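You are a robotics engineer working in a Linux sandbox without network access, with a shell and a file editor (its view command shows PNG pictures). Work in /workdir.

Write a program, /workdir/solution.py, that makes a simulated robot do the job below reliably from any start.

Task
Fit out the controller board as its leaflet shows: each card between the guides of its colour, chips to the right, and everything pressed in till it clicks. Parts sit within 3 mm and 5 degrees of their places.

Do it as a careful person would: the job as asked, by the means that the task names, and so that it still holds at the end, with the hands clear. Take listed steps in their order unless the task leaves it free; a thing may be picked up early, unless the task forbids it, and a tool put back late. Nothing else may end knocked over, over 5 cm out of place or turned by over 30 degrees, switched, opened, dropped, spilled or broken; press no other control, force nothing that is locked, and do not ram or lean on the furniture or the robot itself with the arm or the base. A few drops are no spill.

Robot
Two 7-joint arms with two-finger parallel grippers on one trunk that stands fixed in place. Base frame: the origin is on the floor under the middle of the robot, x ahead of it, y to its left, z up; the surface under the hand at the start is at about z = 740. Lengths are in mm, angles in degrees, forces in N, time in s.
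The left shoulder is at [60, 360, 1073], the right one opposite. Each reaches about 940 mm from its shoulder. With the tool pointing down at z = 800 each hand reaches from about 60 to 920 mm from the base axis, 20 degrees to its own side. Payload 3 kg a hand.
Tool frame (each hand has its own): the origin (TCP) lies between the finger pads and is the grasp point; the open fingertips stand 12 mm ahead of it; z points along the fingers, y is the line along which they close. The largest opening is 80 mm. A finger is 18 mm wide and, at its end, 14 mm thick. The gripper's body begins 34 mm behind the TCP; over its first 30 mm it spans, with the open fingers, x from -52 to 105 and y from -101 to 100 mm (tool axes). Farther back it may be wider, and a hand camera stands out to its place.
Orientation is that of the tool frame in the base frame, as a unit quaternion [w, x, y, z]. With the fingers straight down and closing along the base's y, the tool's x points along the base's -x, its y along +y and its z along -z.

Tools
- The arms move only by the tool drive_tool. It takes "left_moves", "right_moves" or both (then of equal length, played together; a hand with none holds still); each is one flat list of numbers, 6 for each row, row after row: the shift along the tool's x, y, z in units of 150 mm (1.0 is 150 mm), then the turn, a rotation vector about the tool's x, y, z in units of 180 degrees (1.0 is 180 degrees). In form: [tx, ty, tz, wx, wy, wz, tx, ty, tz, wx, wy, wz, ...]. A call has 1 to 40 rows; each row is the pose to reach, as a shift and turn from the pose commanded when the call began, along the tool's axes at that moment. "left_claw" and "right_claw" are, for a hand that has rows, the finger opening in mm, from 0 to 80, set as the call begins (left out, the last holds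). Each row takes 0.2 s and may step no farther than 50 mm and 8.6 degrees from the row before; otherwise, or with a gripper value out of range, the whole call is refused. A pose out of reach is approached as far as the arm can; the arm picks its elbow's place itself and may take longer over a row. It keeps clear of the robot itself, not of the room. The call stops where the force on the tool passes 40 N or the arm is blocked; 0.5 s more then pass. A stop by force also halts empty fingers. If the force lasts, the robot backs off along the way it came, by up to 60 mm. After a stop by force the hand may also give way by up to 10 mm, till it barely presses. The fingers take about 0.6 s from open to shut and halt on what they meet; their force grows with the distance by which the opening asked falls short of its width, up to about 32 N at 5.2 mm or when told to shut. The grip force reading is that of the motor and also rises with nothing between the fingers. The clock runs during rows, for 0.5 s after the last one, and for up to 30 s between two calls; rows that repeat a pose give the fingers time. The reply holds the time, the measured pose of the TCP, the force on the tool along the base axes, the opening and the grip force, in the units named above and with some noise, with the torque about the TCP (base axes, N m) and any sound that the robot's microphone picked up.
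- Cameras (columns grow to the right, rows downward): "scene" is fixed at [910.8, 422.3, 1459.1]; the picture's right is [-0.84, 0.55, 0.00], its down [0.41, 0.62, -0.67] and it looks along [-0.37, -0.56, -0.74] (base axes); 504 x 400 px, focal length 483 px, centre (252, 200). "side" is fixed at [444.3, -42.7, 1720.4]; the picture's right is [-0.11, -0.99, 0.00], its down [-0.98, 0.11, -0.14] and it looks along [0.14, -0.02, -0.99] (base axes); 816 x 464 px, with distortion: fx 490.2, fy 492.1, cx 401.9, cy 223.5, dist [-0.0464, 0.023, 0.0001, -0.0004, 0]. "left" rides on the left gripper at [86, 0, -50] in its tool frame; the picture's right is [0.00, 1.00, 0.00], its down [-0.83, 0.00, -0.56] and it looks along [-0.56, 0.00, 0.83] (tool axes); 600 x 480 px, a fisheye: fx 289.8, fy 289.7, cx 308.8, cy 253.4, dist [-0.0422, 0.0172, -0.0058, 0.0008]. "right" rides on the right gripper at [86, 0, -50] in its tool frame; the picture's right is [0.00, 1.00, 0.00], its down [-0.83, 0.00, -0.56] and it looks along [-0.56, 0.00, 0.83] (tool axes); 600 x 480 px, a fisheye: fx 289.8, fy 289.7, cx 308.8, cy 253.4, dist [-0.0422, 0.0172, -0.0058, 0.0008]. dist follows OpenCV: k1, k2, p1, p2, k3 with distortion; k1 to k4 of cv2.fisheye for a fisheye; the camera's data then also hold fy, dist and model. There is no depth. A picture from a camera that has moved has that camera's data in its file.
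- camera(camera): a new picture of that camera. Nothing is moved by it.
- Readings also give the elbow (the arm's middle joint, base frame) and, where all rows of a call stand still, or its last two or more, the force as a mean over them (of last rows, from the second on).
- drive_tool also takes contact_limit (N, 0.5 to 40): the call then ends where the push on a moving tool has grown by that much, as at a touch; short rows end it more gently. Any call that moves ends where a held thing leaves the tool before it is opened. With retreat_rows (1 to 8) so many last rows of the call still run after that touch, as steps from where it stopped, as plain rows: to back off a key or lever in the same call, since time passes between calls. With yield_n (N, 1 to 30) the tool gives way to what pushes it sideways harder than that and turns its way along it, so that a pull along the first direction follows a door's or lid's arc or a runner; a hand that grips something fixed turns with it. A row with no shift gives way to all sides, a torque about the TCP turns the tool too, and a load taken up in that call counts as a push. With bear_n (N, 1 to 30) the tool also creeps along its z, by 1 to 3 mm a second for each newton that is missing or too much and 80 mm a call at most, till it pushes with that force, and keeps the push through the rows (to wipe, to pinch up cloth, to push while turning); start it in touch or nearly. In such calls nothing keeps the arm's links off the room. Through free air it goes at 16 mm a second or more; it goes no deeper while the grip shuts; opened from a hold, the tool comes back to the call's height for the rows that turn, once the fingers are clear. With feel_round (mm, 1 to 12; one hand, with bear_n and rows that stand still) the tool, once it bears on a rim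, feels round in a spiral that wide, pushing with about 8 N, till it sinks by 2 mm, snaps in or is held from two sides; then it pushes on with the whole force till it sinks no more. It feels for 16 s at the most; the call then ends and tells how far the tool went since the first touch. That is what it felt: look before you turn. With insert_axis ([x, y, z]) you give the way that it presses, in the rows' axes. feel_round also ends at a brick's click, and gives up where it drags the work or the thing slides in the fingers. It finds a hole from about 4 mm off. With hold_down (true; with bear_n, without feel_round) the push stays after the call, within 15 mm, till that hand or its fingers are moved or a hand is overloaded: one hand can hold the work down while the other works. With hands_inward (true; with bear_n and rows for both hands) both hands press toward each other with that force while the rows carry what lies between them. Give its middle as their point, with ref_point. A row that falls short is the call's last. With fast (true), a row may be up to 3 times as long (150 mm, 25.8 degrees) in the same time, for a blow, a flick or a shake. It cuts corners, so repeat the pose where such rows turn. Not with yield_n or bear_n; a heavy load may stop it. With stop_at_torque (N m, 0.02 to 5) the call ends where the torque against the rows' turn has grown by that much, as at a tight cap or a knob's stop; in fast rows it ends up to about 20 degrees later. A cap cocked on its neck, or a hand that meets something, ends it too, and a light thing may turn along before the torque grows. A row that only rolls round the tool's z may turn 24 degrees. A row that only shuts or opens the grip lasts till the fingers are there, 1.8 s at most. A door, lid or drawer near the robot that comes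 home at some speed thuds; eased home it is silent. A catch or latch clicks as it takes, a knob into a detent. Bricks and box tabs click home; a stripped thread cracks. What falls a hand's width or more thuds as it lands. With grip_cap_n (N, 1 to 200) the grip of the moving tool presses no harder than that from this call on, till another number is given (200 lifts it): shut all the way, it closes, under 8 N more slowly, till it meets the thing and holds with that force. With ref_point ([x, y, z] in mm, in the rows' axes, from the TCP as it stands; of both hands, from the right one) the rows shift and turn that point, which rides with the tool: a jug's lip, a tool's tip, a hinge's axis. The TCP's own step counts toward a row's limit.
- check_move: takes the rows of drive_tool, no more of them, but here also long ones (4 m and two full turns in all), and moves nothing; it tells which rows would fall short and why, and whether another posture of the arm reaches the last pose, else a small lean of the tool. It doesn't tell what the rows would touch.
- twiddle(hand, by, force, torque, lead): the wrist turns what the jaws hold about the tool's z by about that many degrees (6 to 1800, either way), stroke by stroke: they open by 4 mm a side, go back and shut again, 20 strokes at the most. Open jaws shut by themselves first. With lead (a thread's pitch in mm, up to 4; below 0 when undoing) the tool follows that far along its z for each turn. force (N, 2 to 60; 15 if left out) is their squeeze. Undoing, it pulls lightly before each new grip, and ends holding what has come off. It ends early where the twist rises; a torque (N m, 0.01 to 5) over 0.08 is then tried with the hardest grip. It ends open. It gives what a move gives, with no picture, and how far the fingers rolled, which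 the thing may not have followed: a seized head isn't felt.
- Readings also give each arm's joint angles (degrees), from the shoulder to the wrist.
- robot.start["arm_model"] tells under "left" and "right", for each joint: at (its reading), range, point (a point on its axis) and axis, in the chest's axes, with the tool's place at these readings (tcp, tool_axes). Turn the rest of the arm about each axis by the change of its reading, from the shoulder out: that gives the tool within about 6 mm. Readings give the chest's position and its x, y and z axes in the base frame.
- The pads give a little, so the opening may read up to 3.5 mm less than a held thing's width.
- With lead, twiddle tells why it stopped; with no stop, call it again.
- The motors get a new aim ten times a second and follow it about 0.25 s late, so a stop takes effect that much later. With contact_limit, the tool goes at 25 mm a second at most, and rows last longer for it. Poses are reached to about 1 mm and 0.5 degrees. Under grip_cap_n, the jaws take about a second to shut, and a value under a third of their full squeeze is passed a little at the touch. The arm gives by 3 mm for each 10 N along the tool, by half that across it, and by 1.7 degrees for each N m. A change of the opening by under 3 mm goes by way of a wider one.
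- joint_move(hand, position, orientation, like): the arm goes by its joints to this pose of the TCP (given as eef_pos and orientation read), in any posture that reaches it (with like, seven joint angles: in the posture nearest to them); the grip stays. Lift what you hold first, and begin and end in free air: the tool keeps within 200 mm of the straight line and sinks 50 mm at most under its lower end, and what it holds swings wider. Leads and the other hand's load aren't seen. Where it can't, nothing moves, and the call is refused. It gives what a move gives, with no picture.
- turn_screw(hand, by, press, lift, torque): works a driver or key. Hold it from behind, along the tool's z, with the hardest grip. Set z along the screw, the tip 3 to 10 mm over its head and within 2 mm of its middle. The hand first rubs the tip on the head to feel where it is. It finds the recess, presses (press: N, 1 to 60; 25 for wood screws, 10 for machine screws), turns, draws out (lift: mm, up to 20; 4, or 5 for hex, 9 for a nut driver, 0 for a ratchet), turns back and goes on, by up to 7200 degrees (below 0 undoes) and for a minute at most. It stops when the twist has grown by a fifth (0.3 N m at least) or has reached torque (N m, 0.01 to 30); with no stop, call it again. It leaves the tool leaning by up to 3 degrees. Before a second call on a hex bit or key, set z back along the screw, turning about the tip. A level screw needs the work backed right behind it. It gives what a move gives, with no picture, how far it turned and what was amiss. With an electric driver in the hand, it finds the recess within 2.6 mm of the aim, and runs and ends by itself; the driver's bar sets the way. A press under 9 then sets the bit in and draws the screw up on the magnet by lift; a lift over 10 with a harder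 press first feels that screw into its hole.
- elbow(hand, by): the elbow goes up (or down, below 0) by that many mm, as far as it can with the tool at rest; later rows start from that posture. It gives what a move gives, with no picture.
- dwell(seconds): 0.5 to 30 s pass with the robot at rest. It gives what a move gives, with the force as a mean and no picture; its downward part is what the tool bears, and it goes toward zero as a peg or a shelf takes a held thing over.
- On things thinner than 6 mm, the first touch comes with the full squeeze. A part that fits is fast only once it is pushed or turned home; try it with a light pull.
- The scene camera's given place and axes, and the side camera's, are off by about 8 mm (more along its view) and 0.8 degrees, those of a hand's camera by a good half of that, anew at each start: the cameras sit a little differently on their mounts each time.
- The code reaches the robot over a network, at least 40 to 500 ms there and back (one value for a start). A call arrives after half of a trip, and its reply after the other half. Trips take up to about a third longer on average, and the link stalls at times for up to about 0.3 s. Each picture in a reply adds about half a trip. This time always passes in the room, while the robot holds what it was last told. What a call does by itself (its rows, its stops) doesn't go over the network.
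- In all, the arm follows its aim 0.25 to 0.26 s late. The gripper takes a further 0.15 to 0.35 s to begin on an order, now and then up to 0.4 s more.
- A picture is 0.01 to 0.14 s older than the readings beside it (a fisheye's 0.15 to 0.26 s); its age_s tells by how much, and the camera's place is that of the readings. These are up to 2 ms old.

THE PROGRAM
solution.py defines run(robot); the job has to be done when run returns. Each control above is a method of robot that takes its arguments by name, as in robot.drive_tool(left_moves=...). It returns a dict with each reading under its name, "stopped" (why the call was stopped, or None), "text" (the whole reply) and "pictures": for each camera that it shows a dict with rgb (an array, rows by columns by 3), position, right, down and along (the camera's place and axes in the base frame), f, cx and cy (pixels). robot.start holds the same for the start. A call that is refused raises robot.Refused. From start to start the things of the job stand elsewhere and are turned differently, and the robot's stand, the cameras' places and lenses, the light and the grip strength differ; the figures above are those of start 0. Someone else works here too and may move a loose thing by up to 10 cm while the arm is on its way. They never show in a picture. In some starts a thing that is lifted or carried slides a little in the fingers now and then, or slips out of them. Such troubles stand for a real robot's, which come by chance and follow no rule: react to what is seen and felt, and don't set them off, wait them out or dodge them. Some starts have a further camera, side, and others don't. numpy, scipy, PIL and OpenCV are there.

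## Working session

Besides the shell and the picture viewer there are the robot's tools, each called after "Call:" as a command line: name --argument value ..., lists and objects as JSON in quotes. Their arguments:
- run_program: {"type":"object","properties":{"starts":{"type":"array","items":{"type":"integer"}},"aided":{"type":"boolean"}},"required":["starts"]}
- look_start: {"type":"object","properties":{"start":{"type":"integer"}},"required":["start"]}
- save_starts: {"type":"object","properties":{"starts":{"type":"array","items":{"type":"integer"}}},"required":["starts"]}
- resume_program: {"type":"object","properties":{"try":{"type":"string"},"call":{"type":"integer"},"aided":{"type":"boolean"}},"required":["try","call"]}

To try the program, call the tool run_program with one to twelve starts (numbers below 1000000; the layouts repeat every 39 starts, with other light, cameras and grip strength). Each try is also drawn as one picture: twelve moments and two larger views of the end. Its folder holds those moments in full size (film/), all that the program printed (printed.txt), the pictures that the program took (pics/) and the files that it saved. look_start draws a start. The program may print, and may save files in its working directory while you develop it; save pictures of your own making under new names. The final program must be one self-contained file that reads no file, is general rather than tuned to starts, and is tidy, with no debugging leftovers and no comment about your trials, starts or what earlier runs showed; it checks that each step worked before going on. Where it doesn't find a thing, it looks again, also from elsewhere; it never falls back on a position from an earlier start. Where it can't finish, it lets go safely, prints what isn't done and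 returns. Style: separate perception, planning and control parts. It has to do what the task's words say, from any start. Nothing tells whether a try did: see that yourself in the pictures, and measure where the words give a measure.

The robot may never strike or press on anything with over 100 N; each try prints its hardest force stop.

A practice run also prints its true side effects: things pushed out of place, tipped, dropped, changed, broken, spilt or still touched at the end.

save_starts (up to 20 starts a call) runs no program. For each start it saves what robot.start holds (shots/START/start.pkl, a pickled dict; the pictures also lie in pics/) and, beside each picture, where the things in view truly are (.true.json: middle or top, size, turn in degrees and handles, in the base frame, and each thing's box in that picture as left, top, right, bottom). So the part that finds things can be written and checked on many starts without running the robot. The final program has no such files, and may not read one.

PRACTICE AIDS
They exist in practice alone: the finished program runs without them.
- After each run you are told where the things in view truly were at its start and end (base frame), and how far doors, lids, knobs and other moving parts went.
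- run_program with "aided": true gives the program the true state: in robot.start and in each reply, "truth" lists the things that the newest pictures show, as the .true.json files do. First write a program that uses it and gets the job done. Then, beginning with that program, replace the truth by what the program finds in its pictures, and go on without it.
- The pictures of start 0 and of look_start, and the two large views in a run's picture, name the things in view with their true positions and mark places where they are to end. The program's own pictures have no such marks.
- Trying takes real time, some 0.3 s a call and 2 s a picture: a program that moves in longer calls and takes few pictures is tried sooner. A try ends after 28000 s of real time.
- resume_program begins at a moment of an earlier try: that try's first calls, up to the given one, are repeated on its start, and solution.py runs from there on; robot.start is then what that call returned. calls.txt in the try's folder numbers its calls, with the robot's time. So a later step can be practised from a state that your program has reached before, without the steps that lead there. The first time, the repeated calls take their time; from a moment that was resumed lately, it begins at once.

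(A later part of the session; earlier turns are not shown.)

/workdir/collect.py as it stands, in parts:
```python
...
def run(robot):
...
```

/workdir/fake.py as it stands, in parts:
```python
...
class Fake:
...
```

```bash
cd /workdir; cat src/c_view.py src/d_edges.py src/p_arm.py
```

```text
# ======================================================================================
# Perception
# ======================================================================================

class Lens:
    """Directions to pixels and back, for a fisheye or a pinhole camera."""

    def __init__(self, picture):
        self.size = np.array(picture["rgb"].shape[1::-1])
        self.focal = np.array([picture["f"], picture.get("fy", picture["f"])])
        self.centre = np.array([picture["cx"], picture["cy"]])
        k = list(picture.get("dist", [0] * 5))
        fisheye = picture.get("model") == "fisheye"
        self.angles = np.linspace(0, 1.04 if fisheye else 0.85, 500)
        plain = self.angles if fisheye else np.tan(self.angles)
        self.radii = plain * np.polyval((k if fisheye else k[:2])[::-1] + [1], plain ** 2)

    def project(self, points):
        """Pixels of points in the camera's frame; those out of the field of view land far outside."""
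        aside = np.hypot(points[..., 0], points[..., 1]) + 1e-9
        radius = np.interp(np.arctan2(aside, points[..., 2]), self.angles, self.radii, right=50)
        return self.centre + self.focal * points[..., :2] * (radius / aside)[..., None]

    def rays(self, pixels):
        plane = (pixels - self.centre) / self.focal
        angle = np.interp(np.linalg.norm(plane, axis=-1, keepdims=True), self.radii, self.angles)
        return np.concatenate([unit(plane) * np.sin(angle), np.cos(angle)], -1)

    def shows(self, pixels, border=2):
        return ((pixels >= border) & (pixels <= self.size - 1 - border)).all(-1)


class View:
    """One picture, the place it was taken from and the hand that stands in it."""

    def __init__(self, picture, camera, number, tool=None, opening=0.0):
        self.camera, self.number, self.tool = camera, number, tool
        self.lens = Lens(picture)
        left, _, right = np.linalg.svd(np.transpose([picture["right"], picture["down"], picture["along"]]))
        self.stated = frame(picture["position"], left @ right)
        self.pose, self.wobble = self.stated, np.zeros(6)
        self.rgb = np.ascontiguousarray(picture["rgb"], np.uint8)
        self.hand = [] if tool is None else [hand_solids(opening - 1)[0].at(tool),
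                                             box("unknown", (44, 204), (-55, -32)).at(tool)]
        self.tones = None

    @property
    def eye(self):
        return self.pose[:3, 3]

    def project(self, points):
        return self.lens.project((points - self.eye) @ self.pose[:3, :3])

    def rays(self, pixels):
        return self.lens.rays(pixels) @ self.pose[:3, :3].T

    def colours(self, pixels):
        rows = pixels.reshape(len(pixels), -1, 2).astype(np.float32)
        found = cv2.remap(self.rgb.astype(np.float32), rows, None, cv2.INTER_CUBIC, borderMode=cv2.BORDER_REPLICATE)
        return found.reshape(pixels.shape[:-1] + (3,))

    def cast(self, solids, rays):
        """What lies first along each ray, the table included: its distance and material."""
        distance, material = join(solids + self.hand).cast(self.eye, rays)
        ground = (TABLE - self.eye[2]) / np.minimum(rays[:, 2], -1e-6)
        return np.minimum(distance, ground), np.where(distance < ground, material, GROUND)
def match_edges(view, shape, pose, others, near, sweep=0):
    """Seek each visible edge point of a shape along its normal in the picture.

    With sweep, the outline is first slid as a whole by up to so many pixels. Returns the points, how
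    their pixels move across the edge per mm, how many pixels off the edges were found, and weights.
    """
    edges, rotation = shape.edges, pose[:3, :3]
    points = carry(pose, edges[:, :3])
    sight = points - view.eye
    first, second = (np.einsum("ni,ni->n", edges[:, k:k + 3] @ rotation.T, sight) < 0 for k in (6, 9))
    keep = np.where(edges[:, 13] > 0, first ^ second, first | second) & view.lens.shows(view.project(points), 6)
    distance = np.linalg.norm(sight[keep], axis=1)
    keep[keep] = view.cast(others + [shape.solids.at(pose)], unit(sight[keep]))[0] > distance - 1
    if keep.sum() < 4:
        return np.zeros((0, 3)), np.zeros((0, 3)), np.zeros(0), np.zeros(0)
    points, pixels = points[keep], view.project(points[keep])
    motion = np.stack([view.project(points + 0.01 * axis) - pixels for axis in np.eye(3)], -1) / 0.01
    along = unit(np.einsum("nij,nj->ni", motion, edges[keep, 3:6] @ rotation.T))
    normal = along[:, ::-1] * [1, -1]
    offsets = np.arange(-2 * (near + sweep) - 3, 2 * (near + sweep) + 4) / 2
    line = pixels[:, None] + offsets[:, None] * normal[:, None]
    profile = view.colours(line[:, :, None] + np.array([-0.7, 0.7])[:, None] * along[:, None, None]).mean(2)
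    slope = np.linalg.norm(profile[:, 2:] - profile[:, :-2], axis=-1)
    contrast = slope / (np.linalg.norm(profile[:, 1:-1], axis=-1) + 40)
    strength, offsets = contrast / (contrast + 0.1), offsets[1:-1]
    rows, expected = np.arange(len(points)), np.zeros(len(points))
    if sweep:
        shifts = grid(*[np.arange(-sweep, sweep + 0.1, 1.0)] * 2)
        across = shifts[np.linalg.norm(shifts, axis=1) <= sweep] @ normal.T
        expected = across[strength[rows, np.rint(2 * (across - offsets[0])).astype(int)].sum(1).argmax()]
    crest = (slope[:, 1:-1] >= slope[:, :-2]) & (slope[:, 1:-1] > slope[:, 2:])
    merit = crest * strength[:, 1:-1] * np.exp(-((offsets[1:-1] - expected[:, None]) / near) ** 2)
    best = merit.argmax(1) + 1
    before, top, after = (slope[rows, best + k] for k in (-1, 0, 1))
    found = offsets[best] + np.clip((after - before) / (4 * (2 * top - before - after) + 1e-6), -0.25, 0.25)
    weight = strength[rows, best] ** 2 * (merit.max(1) > 0.05) * (np.abs(found - expected) <= near)
    return points, np.einsum("ni,nij->nj", normal, motion), found, weight


def twist_rates(pose, points, gradient):
    """How far the pixels move across their edges as the points are nudged along with this pose."""
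    turning = np.radians(np.cross(points - pose[:3, 3], gradient))
    return np.hstack([gradient @ pose[:3, :3], turning @ pose[:3, :3]])


def robust_step(rates, found, weight, offset, sigma, scale):
    """Least squares that shrugs off false edges and keeps the unknowns near their expected values."""
    residual = np.zeros(len(found))
    for _ in range(4):
        weighted = rates.T * (weight / (1 + (residual / scale) ** 2))
        step = np.linalg.solve(weighted @ rates + np.diag(sigma ** -2.0), weighted @ found - offset * sigma ** -2.0)
        residual = found - rates @ step
    return step
# ======================================================================================
# Control
# ======================================================================================

class Setback(Exception):
    """A step did not go as planned; the robot has to look and plan again."""


def read_pose(reply, hand):
    w, x, y, z = reply[f"{hand}_orientation"]
    return frame(reply[f"{hand}_eef_pos"], Rotation.from_quat([x, y, z, w]).as_matrix())


class Hand:
    """One arm's moves and its latest readings."""

    def __init__(self, robot, name):
        self.robot, self.name = robot, name
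        self.kinematics = Kinematics(robot.start, name)
        self.note(robot.start)
        self.mount = inverse(self.pose) @ View(robot.start["pictures"][name], name, 0).stated

    def note(self, reply):
        self.pose = read_pose(reply, self.name)
        self.joints = np.array(reply[f"{self.name}_joint angles"])
        self.opening = reply[f"{self.name}_grip_width"]
        self.force = np.array(reply[f"{self.name}_wrist_force"])
        return reply

    def call(self, control, **arguments):
        try:
            return self.note(getattr(self.robot, control)(**arguments))
        except self.robot.Refused as refusal:
            raise Setback(f"the {self.name} arm refused a move: {refusal}") from None

    def follow(self, path, last=None):
        """Go through the postures; the last one's pose may be given exactly."""
        if path is None:
            raise Setback(f"the {self.name} arm has no free way")
        for joints in path:
            pose = last if joints is path[-1] and last is not None else self.kinematics.forward(joints)[0]
            x, y, z, w = Rotation.from_matrix(pose[:3, :3]).as_quat().tolist()
            reply = self.call("joint_move", hand=self.name, position=pose[:3, 3].tolist(), orientation=[w, x, y, z],
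                              like=joints.tolist())
            if reply["stopped"]:
                raise Setback(f"the {self.name} arm was stopped on its way")

    def drive(self, shift=(0, 0, 0), rows=1, opening=None, **options):
        """A straight move by a shift along the base's axes."""
        step = np.concatenate([np.asarray(shift) @ self.pose[:3, :3] / 150, np.zeros(3)])
        options[f"{self.name}_moves"] = np.outer(np.arange(1, rows + 1) / rows, step).ravel().tolist()
        if opening is not None:
            options[f"{self.name}_claw"] = float(np.clip(opening, 0, 80))
        return self.call("drive_tool", **options)

    def grope(self, shift, force, step=5):
        """Move slowly until the push has grown by the force."""
        return self.drive(shift, int(np.clip(np.linalg.norm(shift) / step + 1, 1, 40)), contact_limit=force)

    def feel_in(self, force, width=3):
        """Feel downward for a hole and push into it."""
        return self.drive(rows=2, bear_n=force, feel_round=width, insert_axis=(-self.pose[2, :3]).tolist())

    def set_opening(self, opening):
        self.drive(opening=opening)
        if opening and abs(self.opening - min(opening, 80)) > 2:
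            self.drive(rows=3, opening=opening)

    def picture(self):
        return self.robot.camera(camera=self.name)["pictures"][self.name]
```

```bash
cd /workdir; cat src/k_motion.py; cat collect.py fake.py truth.py dev.py build.py
```

```text
# ======================================================================================
# Planning
# ======================================================================================

MARGINS = (12, 8, 5, 3, 2, 1)
MARGIN_COSTS = (0, 0.2, 0.6, 1.4, 3, 6, np.inf)
DOWN = np.diag([-1.0, 1, -1])


class Kinematics:
    """Joint angles to tool poses and back, for many poses at once."""

    def __init__(self, start, hand):
        model = start["arm_model"][hand]
        chest = frame(start["chest position"], np.transpose(start["chest axes"]))
        self.axes = unit(np.array(model["axis"]) @ chest[:3, :3].T)
        self.points = carry(chest, np.array(model["point"], float))
        self.tool = chest @ frame(model["tcp"], np.transpose(model["tool_axes"]))
        self.at = np.array(model["at"])
        self.low, self.high = np.transpose(model["range"]) + [[6], [-6]]
        self.cross = np.cross(np.eye(3), self.axes[:, None])
        self.shoulder = self.points[0]
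        self.side = np.sign(self.shoulder[1])

    def forward(self, joints):
        """The tool's poses, and a point on and the direction of each joint's axis."""
        angles = np.radians(joints - self.at)[..., None, None]
        turns = np.eye(3) + np.sin(angles) * self.cross + (1 - np.cos(angles)) * (self.cross @ self.cross)
        steps = frame(self.points - (turns @ self.points[..., None])[..., 0], turns)
        links = [steps[..., 0, :, :]]
        for i in range(1, 7):
            links.append(links[-1] @ steps[..., i, :, :])
        links = np.stack(links, -3)
        points = (links[..., :3, :3] @ self.points[..., None])[..., 0] + links[..., :3, 3]
        return links[..., -1, :, :] @ self.tool, points, (links[..., :3, :3] @ self.axes[..., None])[..., 0]

    def solve(self, poses, seeds, rounds=25):
        """Joint angles near the seeds that reach the poses, and whether they do."""
        joints = np.clip(seeds, self.low, self.high)
        ease = np.array([1, 1, 0.15, 1, 1, 1, 1])
        for _ in range(rounds):
            tool, points, axes = self.forward(joints)
            twist = np.cross(tool[:, :3, :3], poses[:, :3, :3], axis=1).sum(2) / 2
            facing = np.einsum("nij,nij->n", tool[:, :3, :3], poses[:, :3, :3]) > 1
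            twist = np.where(facing[:, None], twist, unit(twist))
            error = np.hstack([(poses[:, :3, 3] - tool[:, :3, 3]) / 300, twist])
            if np.abs(error).max() < 2e-4:
                break
            jacobian = np.concatenate([np.cross(axes, tool[:, None, :3, 3] - points) / 300, axes], 2)
            weighted = jacobian * ease[:, None]
            damping = (1e-4 + 0.05 * (error ** 2).sum(1))[:, None, None] * np.eye(6)
            step = weighted @ np.linalg.solve(np.swapaxes(jacobian, 1, 2) @ weighted + damping, error[..., None])
            joints = np.clip(joints + np.clip(np.degrees(step[..., 0]), -30, 30), self.low, self.high)
        return joints, np.abs(error).max(1) < 1e-3

    def seeds(self, poses, swivel):
        """A posture with the elbow up, turned toward each pose."""
        wrist = poses[:, :3, 3] - 207 * poses[:, :3, 2] - self.shoulder
        bearing = np.degrees(np.arctan2(wrist[:, 1], wrist[:, 0]))
        joints = np.tile([0.0, 30, swivel, 100, 0, 50, 0], (len(poses), 1))
        joints[:, 0] = bearing * self.axes[0, 2] - swivel * 0.7
        tool, _, axes = self.forward(joints)
        a, b = tool[:, :3, :2], poses[:, :3, :2]
        sine = np.einsum("nij,ni->n", np.cross(a, b, axis=1), axes[:, 6])
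        roll = np.degrees(np.arctan2(sine, np.einsum("nij,nij->n", a, b)))
        middle = (self.low[6] + self.high[6]) / 2
        joints[:, 6] = (roll - middle + 180) % 360 - 180 + middle
        return joints

    def stretch(self, poses):
        """The least distance from shoulder to wrist that each pose needs."""
        axis = poses[..., :3, 2]
        offset = poses[..., :3, 3] - 207 * axis - self.shoulder
        along = (offset * axis).sum(-1)
        return np.hypot(along, np.linalg.norm(offset - along[..., None] * axis, axis=-1) - 88)

    def bulk(self, joints):
        """Points on the skin of the elbow, the forearm and the wrist."""
        tool, points, _ = self.forward(joints)
        elbow, wrist = points[:, 3], points[:, 4]
        balls = ((elbow, 128), (0.6 * elbow + 0.4 * wrist, 105), (0.25 * elbow + 0.75 * wrist, 105), (wrist, 75),
                 (carry(tool, -190 * EZ), 65))
        ways = unit(grid((-1, 0, 1), (-1, 0, 1), (-1, 0)))
        return np.concatenate([centre[:, None] + radius * ways for centre, radius in balls], 1)


class Terrain:
    """The height of everything as seen from above, grown sideways by each of the margins."""

    CORNER, SIZE = np.array([100, -900]), np.array([1200, 1600])

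    def __init__(self, groups):
        height = np.full(self.SIZE, TABLE, np.float32)
        solids = join(groups)
        for pose, half, is_round in zip(solids.pose, solids.half, solids.round):
            if half.min() > 0.3:
                self.stamp(height, pose, np.maximum(half, 3), is_round)
        self.height, self.levels = height, {}
        for margin in range(1, MARGINS[0] + 1):
            shape = cv2.MORPH_RECT if margin % 5 in (2, 4) else cv2.MORPH_CROSS
            height = cv2.dilate(height, cv2.getStructuringElement(shape, (3, 3)))
            if margin in MARGINS:
                self.levels[margin] = height.ravel()

    def stamp(self, height, pose, half, is_round):
        extent = np.abs(pose[:3, :3]) @ half
        low, high = (np.clip(np.rint(pose[:2, 3] + side * (extent[:2] + 1)) - self.CORNER, 0, self.SIZE).astype(int)
                     for side in (-1, 1))
        patch, top = height[low[0]:high[0], low[1]:high[1]], pose[2, 3] + extent[2]
        if patch.size > 1e5 and pose[2, 2] > 0.999:
            np.maximum(patch, top, out=patch)
        elif patch.size:
            above = grid(np.arange(low[0], high[0]), np.arange(low[1], high[1]), [top + 1]) + [*self.CORNER, 0]
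            drop = pierce(carry(inverse(pose), above), -pose[2, :3], half, is_round)
            np.maximum(patch, (top + 1 - drop).reshape(patch.shape), out=patch)

    def cells(self, points):
        x, y = (np.clip(points[..., k] + (0.5 - self.CORNER[k]).item(), 0, self.SIZE[k] - 1).astype(np.int32)
                for k in (0, 1))
        return x * self.SIZE[1].item() + y

    def room(self, points, skimming=0):
        """For each set of points, the index of the widest margin that it keeps.

        The first few points of a set, the skimming ones, may come close to what is right under them.
        """
        count = points.shape[1]
        cells, heights = self.cells(points).ravel(), points[..., 2].ravel()
        tight = np.flatnonzero(heights < self.levels[MARGINS[0]][cells] + MARGINS[0])
        rank = np.zeros(len(points), int)
        for margin in MARGINS:
            lift = np.where(tight % count < skimming, 0.7, margin)
            tight = tight[heights[tight] < self.levels[margin][cells[tight]] + lift]
            rank[np.unique(tight // count)] += 1
        return rank

    def hand_room(self, poses, opening, load=np.zeros((0, 3)), skim=True):
        """The same for the hand at each of the poses, with the points of what it holds."""
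        fingers = FINGER_SKIN + np.outer(np.sign(FINGER_SKIN[:, 1]), EY * opening / 2)
        points = np.vstack([fingers, load, HAND_SKIN]).astype(np.float32)
        ranks = [self.room(carry(poses[k:k + 400].astype(np.float32), points), len(fingers) * skim)
                 for k in range(0, len(poses), 400)]
        return np.concatenate(ranks + [np.zeros(0, int)])


def hand_skin():
    """Points on the shut fingers, and on the rest of the hand with some room to spare."""
    fingers, rest = hand_solids(0.02)
    tips = np.unique(fingers.lattice(6, skin=True)[0].round(2), axis=0)
    fine, coarse = (rest.lattice(step, inset=-1.5, skin=True)[0] for step in (8, 16))
    return tips, np.vstack([fine[fine[:, 2] > -53], coarse[coarse[:, 2] <= -53]])


FINGER_SKIN, HAND_SKIN = hand_skin()


def room_cost(rank):
    return np.take(MARGIN_COSTS, rank)


class Router:
    """Postures and joint paths of one arm that keep clear of the terrain."""

    def __init__(self, arm, terrain, opening, load=np.zeros((0, 3))):
        self.arm, self.terrain, self.opening, self.load = arm, terrain, opening, load

    def postures(self, poses, rise=0):
        """Joint angles for each pose, from which the tool can also rise, and what they cost."""
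        joints, costs = np.zeros((len(poses), 7)), np.full(len(poses), np.inf)
        for swivel, penalty in ((0, 0), (-30, 0.3), (30, 0.5), (-60, 0.8), (-90, 1.2)):
            rows = np.flatnonzero((costs > penalty + 0.5) & (self.arm.stretch(poses) < 717))
            if not len(rows):
                break
            low, reached = self.arm.solve(poses[rows], self.arm.seeds(poses[rows], swivel))
            high, risen = self.arm.solve(shifted(poses[rows], rise * EZ), low)
            free = self.terrain.room(np.hstack([self.arm.bulk(low), self.arm.bulk(high)])) == 0
            bent = np.clip(1.5 - np.abs(low[:, 5]) / 15, 0, 2) + np.clip(np.abs(low[:, 4]) / 40 - 1.5, 0, 2)
            cost = np.where(reached & risen & free & (np.abs(high - low).max(1) < 45), penalty + bent, np.inf)
            better = cost < costs[rows]
            joints[rows[better]], costs[rows[better]] = low[better], cost[better]
        return joints, costs

    def follow(self, joints, pose):
        """The posture at a pose near the given one, or None."""
        found, reached = self.arm.solve(pose[None], joints[None])
        return found[0] if reached[0] else None

    def pose(self, joints):
        return self.arm.forward(joints)[0]

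    def room(self, path):
        return np.maximum(self.terrain.hand_room(self.pose(path), self.opening, self.load, skim=False),
                          self.terrain.room(self.arm.bulk(path)))

    def is_free(self, start, goal):
        path = np.linspace(start, goal, int(np.abs(goal - start).max() / 1.5) + 3)
        rank = self.room(path)
        return rank.max() <= max(1, rank[0], rank[-1]) and rank[1:-1].max() < len(MARGINS)

    def bow(self, start, goal):
        """How far the tool strays from the straight line, and how far it sinks under its lower end."""
        places = self.pose(np.linspace(start, goal, 9))[:, :3, 3]
        stray = np.linalg.norm(np.cross(places - places[0], unit(places[-1] - places[0])), axis=1).max()
        return stray, places[[0, -1], 2].min() - places[:, 2].min()

    def straight(self, start, pose, tolerance):
        """Postures along a straight line to the pose, or None."""
        goal = self.follow(start, pose)
        if goal is None or self.bow(start, goal)[0] <= tolerance:
            return None if goal is None else [goal]
        here = self.pose(start)
        first = self.straight(start, nudged(here, difference(here, pose) / 2), tolerance)
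        second = first and self.straight(first[-1], pose, tolerance)
        return second and first + second

    def split(self, start, goal):
        stray, sink = self.bow(start, goal)
        if stray < 150 and sink < 35:
            return [goal]
        return self.split(start, (start + goal) / 2) + self.split((start + goal) / 2, goal)

    def route(self, start, goal):
        """Postures that lead from start to goal, over higher ground where need be, or None."""
        def raised(joints, rise):
            higher = self.follow(joints, shifted(self.pose(joints), rise * EZ)) if rise else None
            return [] if higher is None else [higher]

        middle = (start + goal) / 2
        tucked = np.array([middle[0], -15, 0, 120, 0, 70, middle[6]])
        rises = sorted(itertools.product((0, 50, 110, 190), repeat=2), key=lambda pair: sum(pair) + 60 * all(pair))
        for via, (first, last) in itertools.product(([], [tucked]), rises):
            stops = [start] + raised(start, first) + via + raised(goal, last) + [goal]
            if all(self.is_free(a, b) for a, b in zip(stops, stops[1:])):
                return [joints for a, b in zip(stops, stops[1:]) for joints in self.split(a, b)]
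        return None


def viewpoint(mount, target, distance, yaw, pitch):
    """The tool's pose that aims its camera at the target."""
    rotation = turn(yaw * EZ) @ turn(pitch * EY) @ DOWN
    return frame(target - rotation @ (mount[:3, 3] + distance * mount[:3, 2]), rotation)
import pickle,json
SURVEY={"right":[((-230,-250),340,0,15),((20,-290),340,0,10),((0,-100),250,0,5),((-10,-90),200,-70,15),((-150,-110),260,60,25),((0,-100),200,100,20),((10,-80),200,180,34)],
        "left":[((-240,120),340,0,15),((0,230),340,0,10),((0,70),250,0,5),((0,70),210,60,15),((-150,90),260,-60,25),((0,70),210,-100,20),((10,70),200,-180,34)]}
def run(robot):
    T=robot.start['truth']; b=[t for t in T if t['name']=='parts block'][0]; B=np.array([b['centre'][0]+145,b['centre'][1]+108.5,TABLE])
    groups=[SHAPES['board'].solids.at(frame(B)),box('unknown',(2,700),(0,297)).at(frame(B+[92,0,0],turn([0,27,0]))),
            box('unknown',(2000,400),(0,2000),(B[0],B[1]-745)),box('unknown',(400,2000),(0,2000),(B[0]+520,0))]
    for t in T:
        if 'leaflet' in t['name']: continue
        r=np.linalg.norm(t['size'] if t['tilt']>5 else t['size'][:2])/2
        groups.append(cylinder('unknown',r,(TABLE,t['foot_top_z'][1]),t['centre'][:2]))
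    terrain=Terrain(groups); H={n:Hand(robot,n) for n in HANDS}; out=[]
    def go(h,pose):
        R=Router(h.kinematics,terrain,h.opening); q,c=R.postures(pose[None])
        if not np.isfinite(c[0]) or R.room(q)[0]>0: print('skip',h.name,pose[:3,3],c); return False
        path=R.route(h.joints,q[0])
        if path is None: print('no route'); return False
        h.follow(path,pose)
        if len(path)>1 or abs(h.joints-q[0]).max()>6: print('path',len(path),abs(h.joints-q[0]).max().round())
        return True
    def shot(h,tag):
        r=robot.camera(camera=h.name); p=dict(r['pictures'][h.name]); p['rgb']=cv2.imencode('.png',p['rgb'])[1]
        out.append((tag,h.name,h.pose,h.opening,p,r.get('truth')))
    def park(h): go(h,frame([400,h.kinematics.side*390,1040],DOWN))
    rng=np.random.default_rng(int(abs(robot.start['left_eef_pos'][0]*10)))
    park(H['right'])
    for n in ('left','right'):
        h=H[n]
        for (dx,dy),d,yaw,pitch in SURVEY[n]:
            for dd in (0,25,50):
                if go(h,viewpoint(h.mount,B+[dx,dy,10],d+dd,yaw,pitch)): shot(h,'survey'); break
        h.set_opening(40)
        for t in T:
            c=np.array(t['centre'])
            if any(k in t['name'] for k in ('relay','fuse','plug','capacitor','cell','white c')) and (n=='left')==(c[1]>60 or 'card' in t['name']):
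                for k in range(6):
                    if go(h,frame([*c[:2],max(t['foot_top_z'][1]+70,840)+10*k],turn([0,0,rng.uniform(-90,90)])@turn([0,-5*k,0])@DOWN)): shot(h,'hover'); break
        h.set_opening(80); park(h)
    st={k:v for k,v in robot.start.items()}
    pickle.dump((st,out),open('data.pkl','wb'))
from dev import *
class Fake:
    class Refused(Exception): pass
    def __init__(s,i):
        s.start=load(f'/workdir/shots/{i}/start.pkl'); s.start['truth']=truth(i); s.state=dict(s.start); s.n=0
    def joint_move(s,hand,position,orientation,like):
        s.n+=1; s.state.update({hand+'_eef_pos':position,hand+'_orientation':orientation,hand+'_joint angles':like}); return dict(s.state)
    def drive_tool(s,**k):
        for h in HANDS:
            if h+'_claw' in k: s.state[h+'_grip_width']=k[h+'_claw']
        return dict(s.state)
    def camera(s,camera): return s.start
import json, os
def truth(i):
    T={}
    for c in ['scene','left','right','side']:
        f=f'shots/{i}/pics/000_{c}.true.json'
        if os.path.exists(f):
            for t in json.load(open(f))['things']: T[(t['name'],tuple(t['centre']))]=t
    return [T[k] for k in sorted(T)]
import pickle,time,json,glob,os,sys
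sys.path.insert(0,'/workdir')
for _f in sorted(glob.glob('/workdir/src/[a-z]_*.py')): exec(compile(open(_f).read(),_f,'exec'))
from mont import mont
from truth import truth
np.set_printoptions(suppress=True,precision=2,linewidth=200)
MOUNT=frame([86,0,-50],np.transpose([[0,1,0],[-.8274,0,-.5617],[-.5617,0,.8274]]))
def load(f): return pickle.load(open(f,'rb'))
def hview(pic,hand,n,opening=80):
    v=View(pic,hand,n); return View(pic,hand,n,v.stated@inverse(MOUNT),opening)
def draw(v,things,scale=2,gain=1.4,occl=()):
    im=cv2.resize(np.clip(v.rgb[...,::-1]*gain,0,255).astype(np.uint8),None,fx=scale,fy=scale,interpolation=cv2.INTER_CUBIC)
    S=[s.solids.at(p) for s,p in things]+list(occl)
    for s,p in things:
        E=s.edges; P=carry(p,E[:,:3]); d=P-v.eye; r=np.linalg.norm(d,axis=1); dist,_=v.cast(S,d/r[:,None])
        a=np.einsum('ni,ni->n',E[:,6:9]@p[:3,:3].T,d)<0; b=np.einsum('ni,ni->n',E[:,9:12]@p[:3,:3].T,d)<0
        ok=(dist>r-1)&np.where(E[:,13]>0,a^b,a|b)
        for u in v.project(P[ok]): cv2.circle(im,tuple(np.clip(((u+.5)*scale-.5)*16,-1e6,1e6).astype(int).tolist()),14,(255,0,255),-1,cv2.LINE_AA,4)
    return im
import glob,sys
def source(skip=()):
    return '\n\n'.join(open(f).read().strip('\n')+'\n' for f in sorted(glob.glob('/workdir/src/[a-z]_*.py')) if not any(s in f for s in skip))
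if __name__=='__main__':
    s=source()
    for f in sys.argv[1:]: s+='\n\n'+open(f).read()
    open('/workdir/solution.py','w').write(s)
```

```bash
cd /workdir; sed -i "s#f'shots/#f'/workdir/shots/#" truth.py; python build.py collect.py; cd tmp; time python -c "
import sys; sys.path.insert(0,'/workdir')
from fake import *
import solution
for i in (0,17,21,28):
    t=time.time(); F=Fake(i); solution.run(F); print(i,F.n,time.time()-t)
"; cat ../t_cal.py
```

```text
0 26 0.5038270950317383
skip left [820.89  60.63 877.59] [inf]
skip left [816.78  53.48 901.19] [inf]
skip left [812.67  46.34 924.79] [inf]
skip left [817.28  49.13 877.06] [inf]
skip left [818.34  55.19 901.29] [inf]
skip left [819.39  61.25 925.52] [inf]
path 2 0.0
skip right [816.99 -93.03 867.57] [inf]
skip right [818.07 -99.1  891.8 ] [inf]
skip right [ 819.15 -105.16  916.03] [inf]
17 24 0.4047255516052246
skip left [718.54 -51.1  877.08] [inf]
skip right [ 567. -106.  840.] [0.]
skip right [ 883. -398.  848.] [inf]
skip right [ 883. -398.  858.] [inf]
skip right [ 883. -398.  868.] [0.]
skip right [ 883. -398.  878.] [0.]
skip right [ 883. -398.  888.] [0.]
skip right [ 883. -398.  898.] [0.]
21 25 0.45632171630859375
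skip left [778.95   9.14 910.55] [inf]
skip left [766.74   9.14 932.36] [inf]
skip left [820.62   9.88 877.47] [inf]
skip left [816.51   2.74 901.08] [inf]
skip left [812.39  -4.4  924.68] [inf]
skip left [817.62  -2.01 876.93] [inf]
skip left [818.68   4.05 901.16] [inf]
skip left [819.74  10.11 925.39] [inf]
path 2 0.0
skip right [ 859. -318.  844.] [0.]
28 25 0.4600245952606201
from dev import *
def calibrate(views,board,mounts,stages=((3,18),(3,6),(2,3),(2,0),(2,0))):
    shape=SHAPES['board']; prior=frame([*board[:2,3],TABLE]); cams=sorted({v.camera for v in views})
    n=6*(1+len(cams)+len(views))
    sigma=np.r_[[50,50,1,.3,.3,10],[5,5,5,.7,.7,.7]*len(cams),[.15,.15,.15,.04,.04,.04]*len(views)]
    for near,sweep in stages:
        J=[];F=[];W=[]
        for k,v in enumerate(views):
            v.pose=nudged(v.stated,mounts[v.camera]+v.wobble)
            P,g,f,w=match_edges(v,shape,board,[],near,sweep)
            j=np.zeros((len(f),n)); j[:,:6]=twist_rates(board,P,g); c=-twist_rates(v.pose,P,g)
            a=6+6*cams.index(v.camera); j[:,a:a+6]=c; a=6*(1+len(cams)+k); j[:,a:a+6]=c
            J.append(j);F.append(f);W.append(w*.3)
        J=np.vstack(J);F=np.concatenate(F);W=np.concatenate(W)
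        off=np.concatenate([difference(prior,board)]+[mounts[c] for c in cams]+[v.wobble for v in views])
        s=robust_step(J,F,W,off,sigma,near/4).reshape(-1,6)
        board=nudged(board,s[0])
        for c,d in zip(cams,s[1:]): mounts[c]=mounts[c]+d
        for v,d in zip(views,s[1+len(cams):]): v.wobble=v.wobble+d
        for v in views: v.pose=nudged(v.stated,mounts[v.camera]+v.wobble)
    r=F-J@s.ravel()
    return board,np.median(abs(r[W>.05]))
if __name__=='__main__':
  for names in ([f'R{k}' for k in range(16)]+[f'L{k}' for k in range(9)],['R0','R4','R6','R9','R13','L0','L2','L4','L7'],['R1','R4','R7','R10','R14'],['L1','L3','L5','L6','L8']):
    for b0 in (yawed([727,-4,740],1.),yawed([714,-16,740],-1)):
        views=[hview(load(f'runs/007_start0/{n}.pkl'),n[0],0) for n in names]
        m={'R':np.zeros(6),'L':np.zeros(6)}; t=time.time()
        b,r=calibrate(views,b0,m); print(difference(np.eye(4),b),m,round(r,2),round(time.time()-t,1))
  print(np.load('h007.npy'))
real	0m2.432s
user	0m2.865s
sys	0m0.180s
```

Call:
run_program --starts '[390,391,393,394,398,407,411,418]' --aided true

```text
start 390: the program ran to its end; ended at 73 s after 53 calls; force stops 0; side effects: none; picture: runs/012_start390/film.png
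truly, at the start (base frame, mm): white circuit card middle [558.0, 73.0, 787.0], turned -89.0 degrees; red circuit card middle [560.0, -1.0, 787.0], turned -89.0 degrees; yellow circuit card middle [556.0, 143.0, 787.0], turned -89.0 degrees; green circuit card middle [559.0, 35.0, 787.0], turned -89.0 degrees; blue circuit card middle [557.0, 107.0, 787.0], turned -89.0 degrees; relay middle [457.0, -83.0, 762.0], turned -4.0 degrees; blade fuse middle [749.0, -277.0, 744.0], turned 133.0 degrees; relay middle [438.0, 124.0, 762.0], turned 49.0 degrees; blade fuse middle [573.0, -301.0, 744.0], turned 40.0 degrees; green loop plug middle [649.0, -228.0, 759.0], turned -56.0 degrees; orange loop plug middle [659.0, -291.0, 759.0], turned -84.0 degrees; capacitor middle [403.0, -237.0, 763.0], turned 34.0 degrees; memory cell middle [483.0, -150.0, 757.0], turned 23.0 degrees; card stand middle [558.0, 75.0, 753.0], turned -89.0 degrees; parts block middle [575.0, -118.0, 747.0], turned -90.0 degrees; force sensor middle [585.0, 525.0, 752.0], turned -90.0 degrees
truly, at the end (base frame, mm): white circuit card middle [558.0, 73.0, 787.0], turned -89.0 degrees; red circuit card middle [560.0, -1.0, 787.0], turned -89.0 degrees; yellow circuit card middle [556.0, 143.0, 787.0], turned -89.0 degrees; green circuit card middle [559.0, 35.0, 787.0], turned -89.0 degrees; blue circuit card middle [557.0, 107.0, 787.0], turned -89.0 degrees; relay middle [457.0, -83.0, 762.0], turned -4.0 degrees; blade fuse middle [749.0, -277.0, 744.0], turned 133.0 degrees; relay middle [438.0, 124.0, 762.0], turned 49.0 degrees; blade fuse middle [573.0, -301.0, 744.0], turned 40.0 degrees; green loop plug middle [649.0, -228.0, 759.0], turned -56.0 degrees; orange loop plug middle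 [659.0, -291.0, 759.0], turned -84.0 degrees; capacitor middle [403.0, -237.0, 763.0], turned 34.0 degrees; memory cell middle [483.0, -150.0, 757.0], turned 23.0 degrees; force sensor middle [585.0, 525.0, 752.0], turned -90.0 degrees; stop button middle [665.0, 520.0, 752.0], turned -90.0 degrees; parts block middle [575.0, -118.0, 747.0], turned -90.0 degrees
path 1 10.0

start 391: the program ran to its end; ended at 67 s after 53 calls; force stops 0; side effects: none; picture: runs/012_start391/film.png
truly, at the start (base frame, mm): white circuit card middle [574.0, 144.0, 787.0], turned -108.0 degrees; red circuit card middle [551.0, 74.0, 787.0], turned -108.0 degrees; yellow circuit card middle [596.0, 211.0, 787.0], turned -108.0 degrees; green circuit card middle [562.0, 108.0, 787.0], turned -108.0 degrees; blue circuit card middle [585.0, 177.0, 787.0], turned -108.0 degrees; relay middle [740.0, -292.0, 762.0], turned -79.0 degrees; blade fuse middle [627.0, -421.0, 744.0], turned -140.0 degrees; relay middle [558.0, 12.0, 762.0], turned 93.0 degrees; blade fuse middle [654.0, -319.0, 744.0], turned 83.0 degrees; green loop plug middle [453.0, -18.0, 759.0], turned 31.0 degrees; orange loop plug middle [599.0, -236.0, 759.0], turned 25.0 degrees; capacitor middle [503.0, -199.0, 763.0], turned -60.0 degrees; memory cell middle [717.0, -242.0, 757.0], turned -164.0 degrees; card stand middle [574.0, 146.0, 753.0], turned -108.0 degrees; controller leaflet middle [936.0, 13.0, 873.0], turned -93.0 degrees; parts block middle [575.0, -118.0, 747.0], turned -90.0 degrees
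truly, at the end (base frame, mm): white circuit card middle [574.0, 144.0, 787.0], turned -108.0 degrees; red circuit card middle [551.0, 74.0, 787.0], turned -108.0 degrees; yellow circuit card middle [596.0, 211.0, 787.0], turned -108.0 degrees; green circuit card middle [562.0, 108.0, 787.0], turned -108.0 degrees; blue circuit card middle [585.0, 177.0, 787.0], turned -108.0 degrees; relay middle [740.0, -292.0, 762.0], turned -79.0 degrees; blade fuse middle [627.0, -421.0, 744.0], turned -140.0 degrees; relay middle [558.0, 12.0, 762.0], turned 93.0 degrees; blade fuse middle [654.0, -319.0, 744.0], turned 83.0 degrees; green loop plug middle [453.0, -18.0, 759.0], turned 31.0 degrees; orange loop plug middle [599.0, -236.0, 759.0], turned 25.0 degrees; capacitor middle [503.0, -199.0, 763.0], turned -60.0 degrees; memory cell middle [717.0, -242.0, 757.0], turned -164.0 degrees; force sensor middle [585.0, 525.0, 752.0], turned -90.0 degrees; stop button middle [665.0, 520.0, 752.0], turned -90.0 degrees; card stand middle [574.0, 146.0, 753.0], turned -108.0 degrees
path 1 11.0

start 393: the program ran to its end; ended at 64 s after 51 calls; force stops 0; side effects: none; picture: runs/012_start393/film.png
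truly, at the start (base frame, mm): white circuit card middle [560.0, 77.0, 787.0], turned -96.0 degrees; red circuit card middle [552.0, 4.0, 787.0], turned -96.0 degrees; yellow circuit card middle [567.0, 147.0, 787.0], turned -96.0 degrees; green circuit card middle [556.0, 40.0, 787.0], turned -96.0 degrees; blue circuit card middle [564.0, 111.0, 787.0], turned -96.0 degrees; relay middle [773.0, -211.0, 750.0], turned -22.0 degrees; blade fuse middle [856.0, -265.0, 744.0], turned -83.0 degrees; relay middle [507.0, -291.0, 762.0], turned 150.0 degrees; blade fuse middle [702.0, -265.0, 744.0], turned -179.0 degrees; green loop plug middle [387.0, -134.0, 759.0], turned 67.0 degrees; orange loop plug middle [811.0, -332.0, 759.0], turned 80.0 degrees; capacitor middle [459.0, -82.0, 763.0], turned 109.0 degrees; memory cell middle [763.0, -286.0, 757.0], turned -98.0 degrees; card stand middle [560.0, 79.0, 753.0], turned -96.0 degrees; parts block middle [575.0, -118.0, 747.0], turned -90.0 degrees; controller leaflet middle [939.0, -10.0, 873.0], turned -90.0 degrees
truly, at the end (base frame, mm): white circuit card middle [560.0, 77.0, 787.0], turned -96.0 degrees; red circuit card middle [552.0, 4.0, 787.0], turned -96.0 degrees; yellow circuit card middle [567.0, 147.0, 787.0], turned -96.0 degrees; green circuit card middle [556.0, 40.0, 787.0], turned -96.0 degrees; blue circuit card middle [564.0, 111.0, 787.0], turned -96.0 degrees; relay middle [773.0, -211.0, 750.0], turned -22.0 degrees; blade fuse middle [856.0, -265.0, 744.0], turned -83.0 degrees; relay middle [507.0, -291.0, 762.0], turned 150.0 degrees; blade fuse middle [702.0, -265.0, 744.0], turned -179.0 degrees; green loop plug middle [387.0, -134.0, 759.0], turned 67.0 degrees; orange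 loop plug middle [811.0, -332.0, 759.0], turned 80.0 degrees; capacitor middle [459.0, -82.0, 763.0], turned 109.0 degrees; memory cell middle [763.0, -286.0, 757.0], turned -98.0 degrees; force sensor middle [585.0, 525.0, 752.0], turned -90.0 degrees; stop button middle [665.0, 520.0, 752.0], turned -90.0 degrees; parts block middle [575.0, -118.0, 747.0], turned -90.0 degrees
path 1 8.0
skip right [ 773. -211.  840.] [0.]
skip right [ 856. -265.  840.] [0.]
skip right [ 856. -265.  850.] [0.]
skip right [ 856. -265.  860.] [0.]
skip right [ 856. -265.  870.] [0.]
skip right [ 856. -265.  880.] [0.]
skip right [ 856. -265.  890.] [0.]
skip right [ 763. -286.  844.] [0.]

start 394: the program ran to its end; ended at 73 s after 52 calls; force stops 0; side effects: none; picture: runs/012_start394/film.png
truly, at the start (base frame, mm): white circuit card middle [575.0, 113.0, 787.0], turned -90.0 degrees; red circuit card middle [575.0, 40.0, 787.0], turned -90.0 degrees; yellow circuit card middle [575.0, 184.0, 787.0], turned -90.0 degrees; green circuit card middle [575.0, 76.0, 787.0], turned -90.0 degrees; blue circuit card middle [575.0, 148.0, 787.0], turned -90.0 degrees; relay middle [626.0, -362.0, 762.0], turned -157.0 degrees; blade fuse middle [462.0, 159.0, 744.0], turned 89.0 degrees; relay middle [749.0, -339.0, 762.0], turned -87.0 degrees; blade fuse middle [468.0, 25.0, 744.0], turned 77.0 degrees; green loop plug middle [929.0, -228.0, 759.0], turned 12.0 degrees; orange loop plug middle [508.0, -269.0, 759.0], turned -150.0 degrees; capacitor middle [489.0, -32.0, 763.0], turned 75.0 degrees; memory cell middle [429.0, -92.0, 757.0], turned 79.0 degrees; card stand middle [575.0, 115.0, 753.0], turned -90.0 degrees; parts block middle [575.0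, -118.0, 747.0], turned -90.0 degrees; force sensor middle [585.0, 525.0, 752.0], turned -90.0 degrees
truly, at the end (base frame, mm): white circuit card middle [575.0, 113.0, 787.0], turned -90.0 degrees; red circuit card middle [575.0, 40.0, 787.0], turned -90.0 degrees; yellow circuit card middle [575.0, 184.0, 787.0], turned -90.0 degrees; green circuit card middle [575.0, 76.0, 787.0], turned -90.0 degrees; blue circuit card middle [575.0, 148.0, 787.0], turned -90.0 degrees; relay middle [626.0, -362.0, 762.0], turned -157.0 degrees; blade fuse middle [462.0, 159.0, 744.0], turned 89.0 degrees; relay middle [749.0, -339.0, 762.0], turned -87.0 degrees; blade fuse middle [468.0, 25.0, 744.0], turned 77.0 degrees; green loop plug middle [929.0, -228.0, 759.0], turned 12.0 degrees; orange loop plug middle [508.0, -269.0, 759.0], turned -150.0 degrees; capacitor middle [489.0, -32.0, 763.0], turned 75.0 degrees; memory cell middle [429.0, -92.0, 757.0], turned 79.0 degrees; force sensor middle [585.0, 525.0, 752.0], turned -90.0 degrees; stop button middle [665.0, 520.0, 752.0], turned -90.0 degrees; card stand middle [575.0, 115.0, 753.0], turned -90.0 degrees
path 1 11.0
path 2 1.0
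skip right [ 929. -228.  848.] [inf]
skip right [ 929. -228.  858.] [inf]
skip right [ 929. -228.  868.] [inf]
skip right [ 929. -228.  878.] [inf]
skip right [ 929. -228.  888.] [inf]
skip right [ 929. -228.  898.] [inf]

start 398: the program ran to its end; ended at 68 s after 52 calls; force stops 0; side effects: none; picture: runs/012_start398/film.png
truly, at the start (base frame, mm): white circuit card middle [576.0, 80.0, 787.0], turned -83.0 degrees; red circuit card middle [585.0, 6.0, 787.0], turned -83.0 degrees; yellow circuit card middle [568.0, 149.0, 787.0], turned -83.0 degrees; green circuit card middle [581.0, 42.0, 787.0], turned -83.0 degrees; blue circuit card middle [572.0, 114.0, 787.0], turned -83.0 degrees; relay middle [843.0, -318.0, 762.0], turned 172.0 degrees; blade fuse middle [840.0, -233.0, 758.0], turned 127.0 degrees; relay middle [659.0, -296.0, 762.0], turned -177.0 degrees; blade fuse middle [561.0, -98.0, 744.0], turned 144.0 degrees; green loop plug middle [460.0, -154.0, 759.0], turned 84.0 degrees; orange loop plug middle [500.0, -96.0, 759.0], turned -115.0 degrees; capacitor middle [780.0, -302.0, 763.0], turned 141.0 degrees; memory cell middle [595.0, -298.0, 757.0], turned -64.0 degrees; parts block middle [625.0, -168.0, 747.0], turned -90.0 degrees; card stand middle [576.0, 81.0, 753.0], turned -83.0 degrees
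truly, at the end (base frame, mm): white circuit card middle [576.0, 80.0, 787.0], turned -83.0 degrees; red circuit card middle [585.0, 6.0, 787.0], turned -83.0 degrees; yellow circuit card middle [568.0, 149.0, 787.0], turned -83.0 degrees; green circuit card middle [581.0, 42.0, 787.0], turned -83.0 degrees; blue circuit card middle [572.0, 114.0, 787.0], turned -83.0 degrees; relay middle [843.0, -318.0, 762.0], turned 172.0 degrees; blade fuse middle [840.0, -233.0, 758.0], turned 127.0 degrees; relay middle [659.0, -296.0, 762.0], turned -177.0 degrees; blade fuse middle [561.0, -98.0, 744.0], turned 144.0 degrees; green loop plug middle [460.0, -154.0, 759.0], turned 84.0 degrees; orange loop plug middle [500.0, -96.0, 759.0], turned -115.0 degrees; capacitor middle [780.0, -302.0, 763.0], turned 141.0 degrees; memory cell middle [595.0, -298.0, 757.0], turned -64.0 degrees; force sensor middle [635.0, 475.0, 752.0], turned -90.0 degrees; parts block middle [625.0, -168.0, 747.0], turned -90.0 degrees; stop button middle [715.0, 470.0, 752.0], turned -90.0 degrees
skip left [767.56946075  -1.84116829 877.27414411] [inf]
skip left [768.65542844   4.23360514 901.50053059] [inf]
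skip left [769.74139612  10.30837856 925.72691707] [inf]
path 2 2.0
skip right [ 840. -233.  843.] [0.]
skip right [ 840. -233.  853.] [0.]

start 407: the program ran to its end; ended at 83 s after 47 calls; force stops 0; side effects: none; picture: runs/012_start407/film.png
truly, at the start (base frame, mm): white circuit card middle [636.0, 88.0, 787.0], turned -90.0 degrees; red circuit card middle [636.0, 14.0, 787.0], turned -90.0 degrees; yellow circuit card middle [636.0, 158.0, 787.0], turned -90.0 degrees; green circuit card middle [636.0, 50.0, 787.0], turned -90.0 degrees; blue circuit card middle [636.0, 122.0, 787.0], turned -90.0 degrees; relay middle [576.0, 230.0, 762.0], turned -36.0 degrees; blade fuse middle [536.0, -66.0, 744.0], turned -107.0 degrees; relay middle [768.0, -269.0, 762.0], turned 97.0 degrees; blade fuse middle [595.0, -63.0, 744.0], turned 52.0 degrees; green loop plug middle [710.0, -387.0, 759.0], turned -164.0 degrees; orange loop plug middle [827.0, -307.0, 759.0], turned -16.0 degrees; capacitor middle [485.0, -252.0, 763.0], turned -51.0 degrees; memory cell middle [681.0, -298.0, 757.0], turned -155.0 degrees; card stand middle [636.0, 89.0, 753.0], turned -90.0 degrees; parts block middle [675.0, -118.0, 747.0], turned -90.0 degrees
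truly, at the end (base frame, mm): white circuit card middle [636.0, 88.0, 787.0], turned -90.0 degrees; red circuit card middle [636.0, 14.0, 787.0], turned -90.0 degrees; yellow circuit card middle [636.0, 158.0, 787.0], turned -90.0 degrees; green circuit card middle [636.0, 50.0, 787.0], turned -90.0 degrees; blue circuit card middle [636.0, 122.0, 787.0], turned -90.0 degrees; relay middle [576.0, 230.0, 762.0], turned -36.0 degrees; blade fuse middle [536.0, -66.0, 744.0], turned -107.0 degrees; relay middle [768.0, -269.0, 762.0], turned 97.0 degrees; blade fuse middle [595.0, -63.0, 744.0], turned 52.0 degrees; green loop plug middle [710.0, -387.0, 759.0], turned -164.0 degrees; orange loop plug middle [827.0, -307.0, 759.0], turned -16.0 degrees; capacitor middle [485.0, -252.0, 763.0], turned -51.0 degrees; memory cell middle [681.0, -298.0, 757.0], turned -155.0 degrees; force sensor middle [685.0, 525.0, 752.0], turned -90.0 degrees
skip left [820.2209576   61.73316656 877.2143961 ] [inf]
skip left [816.13857928  54.57304857 900.81666077] [inf]
skip left [812.05620097  47.41293058 924.41892545] [inf]
skip left [818.28959615  48.35102502 876.62759977] [inf]
skip left [819.31421918  54.41888239 900.85839123] [inf]
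skip left [820.33884221  60.48673975 925.08918268] [inf]
skip right [817.97047636 -94.7503704  867.00188199] [inf]
skip right [ 819.08308324 -100.7992932   891.23352739] [inf]
skip right [ 820.19569012 -106.848216    915.4651728 ] [inf]

start 411: the program ran to its end; ended at 78 s after 51 calls; force stops 0; side effects: none; picture: runs/012_start411/film.png
truly, at the start (base frame, mm): white circuit card middle [554.0, 36.0, 787.0], turned -90.0 degrees; red circuit card middle [554.0, -37.0, 787.0], turned -90.0 degrees; yellow circuit card middle [553.0, 107.0, 787.0], turned -90.0 degrees; green circuit card middle [554.0, -1.0, 787.0], turned -90.0 degrees; blue circuit card middle [554.0, 71.0, 787.0], turned -90.0 degrees; relay middle [632.0, -346.0, 762.0], turned 169.0 degrees; blade fuse middle [567.0, -106.0, 744.0], turned -158.0 degrees; relay middle [746.0, -383.0, 762.0], turned -123.0 degrees; blade fuse middle [616.0, -98.0, 745.0], turned 23.0 degrees; green loop plug middle [883.0, -398.0, 759.0], turned 9.0 degrees; orange loop plug middle [534.0, -341.0, 759.0], turned 167.0 degrees; capacitor middle [707.0, -483.0, 763.0], turned -170.0 degrees; memory cell middle [474.0, -150.0, 757.0], turned 115.0 degrees; card stand middle [554.0, 38.0, 753.0], turned -90.0 degrees; parts block middle [575.0, -218.0, 747.0], turned -90.0 degrees
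truly, at the end (base frame, mm): white circuit card middle [554.0, 36.0, 787.0], turned -90.0 degrees; red circuit card middle [554.0, -37.0, 787.0], turned -90.0 degrees; yellow circuit card middle [553.0, 107.0, 787.0], turned -90.0 degrees; green circuit card middle [554.0, -1.0, 787.0], turned -90.0 degrees; blue circuit card middle [554.0, 71.0, 787.0], turned -90.0 degrees; relay middle [632.0, -346.0, 762.0], turned 169.0 degrees; blade fuse middle [567.0, -106.0, 744.0], turned -158.0 degrees; relay middle [746.0, -383.0, 762.0], turned -123.0 degrees; blade fuse middle [616.0, -98.0, 745.0], turned 23.0 degrees; green loop plug middle [883.0, -398.0, 759.0], turned 9.0 degrees; orange loop plug middle [534.0, -341.0, 759.0], turned 167.0 degrees; capacitor middle [707.0, -483.0, 763.0], turned -170.0 degrees; memory cell middle [474.0, -150.0, 757.0], turned 115.0 degrees; force sensor middle [585.0, 425.0, 752.0], turned -90.0 degrees; parts block middle [575.0, -218.0, 747.0], turned -90.0 degrees; stop button middle [665.0, 420.0, 752.0], turned -90.0 degrees
path 1 7.0
skip left [717.24584916 -50.76830038 876.85986794] [inf]
skip right [ 567. -106.  840.] [0.]
skip right [ 883. -398.  848.] [inf]
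skip right [ 883. -398.  858.] [inf]
skip right [ 883. -398.  868.] [0.]
skip right [ 883. -398.  878.] [0.]
skip right [ 883. -398.  888.] [inf]
skip right [ 883. -398.  898.] [0.]

start 418: the program ran to its end; ended at 84 s after 49 calls; force stops 0; side effects: none; picture: runs/012_start418/film.png
truly, at the start (base frame, mm): white circuit card middle [656.0, 45.0, 787.0], turned -90.0 degrees; red circuit card middle [657.0, -29.0, 787.0], turned -90.0 degrees; yellow circuit card middle [656.0, 115.0, 787.0], turned -90.0 degrees; green circuit card middle [657.0, 7.0, 787.0], turned -90.0 degrees; blue circuit card middle [656.0, 79.0, 787.0], turned -90.0 degrees; relay middle [694.0, -322.0, 762.0], turned 45.0 degrees; blade fuse middle [565.0, 99.0, 744.0], turned 7.0 degrees; relay middle [525.0, -176.0, 762.0], turned -82.0 degrees; blade fuse middle [718.0, -149.0, 746.0], turned 0.0 degrees; green loop plug middle [822.0, -282.0, 759.0], turned -6.0 degrees; orange loop plug middle [500.0, -281.0, 759.0], turned 117.0 degrees; capacitor middle [785.0, -335.0, 763.0], turned 121.0 degrees; memory cell middle [859.0, -318.0, 757.0], turned -172.0 degrees; card stand middle [656.0, 47.0, 753.0], turned -90.0 degrees; parts block middle [675.0, -168.0, 747.0], turned -90.0 degrees
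truly, at the end (base frame, mm): white circuit card middle [656.0, 45.0, 787.0], turned -90.0 degrees; red circuit card middle [657.0, -29.0, 787.0], turned -90.0 degrees; yellow circuit card middle [656.0, 115.0, 787.0], turned -90.0 degrees; green circuit card middle [657.0, 7.0, 787.0], turned -90.0 degrees; blue circuit card middle [656.0, 79.0, 787.0], turned -90.0 degrees; relay middle [694.0, -322.0, 762.0], turned 45.0 degrees; blade fuse middle [565.0, 99.0, 744.0], turned 7.0 degrees; relay middle [525.0, -176.0, 762.0], turned -82.0 degrees; blade fuse middle [718.0, -149.0, 746.0], turned 0.0 degrees; green loop plug middle [822.0, -282.0, 759.0], turned -6.0 degrees; orange loop plug middle [500.0, -281.0, 759.0], turned 117.0 degrees; capacitor middle [785.0, -335.0, 763.0], turned 121.0 degrees; memory cell middle [859.0, -318.0, 757.0], turned -172.0 degrees; force sensor middle [685.0, 475.0, 752.0], turned -90.0 degrees
skip left [780.15858723   9.82116592 910.54376258] [inf]
skip left [767.94507391   9.81328251 932.35729119] [inf]
skip left [821.49003029  11.74836692 877.25835254] [inf]
skip left [817.37681597   4.60830391 900.86133896] [inf]
skip left [813.26360164  -2.53175911 924.46432538] [inf]
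skip left [817.10201946  -2.09865267 876.61493814] [inf]
skip left [818.16246844   3.96085108 900.84627864] [inf]
skip left [819.22291742  10.02035483 925.07761914] [inf]
```

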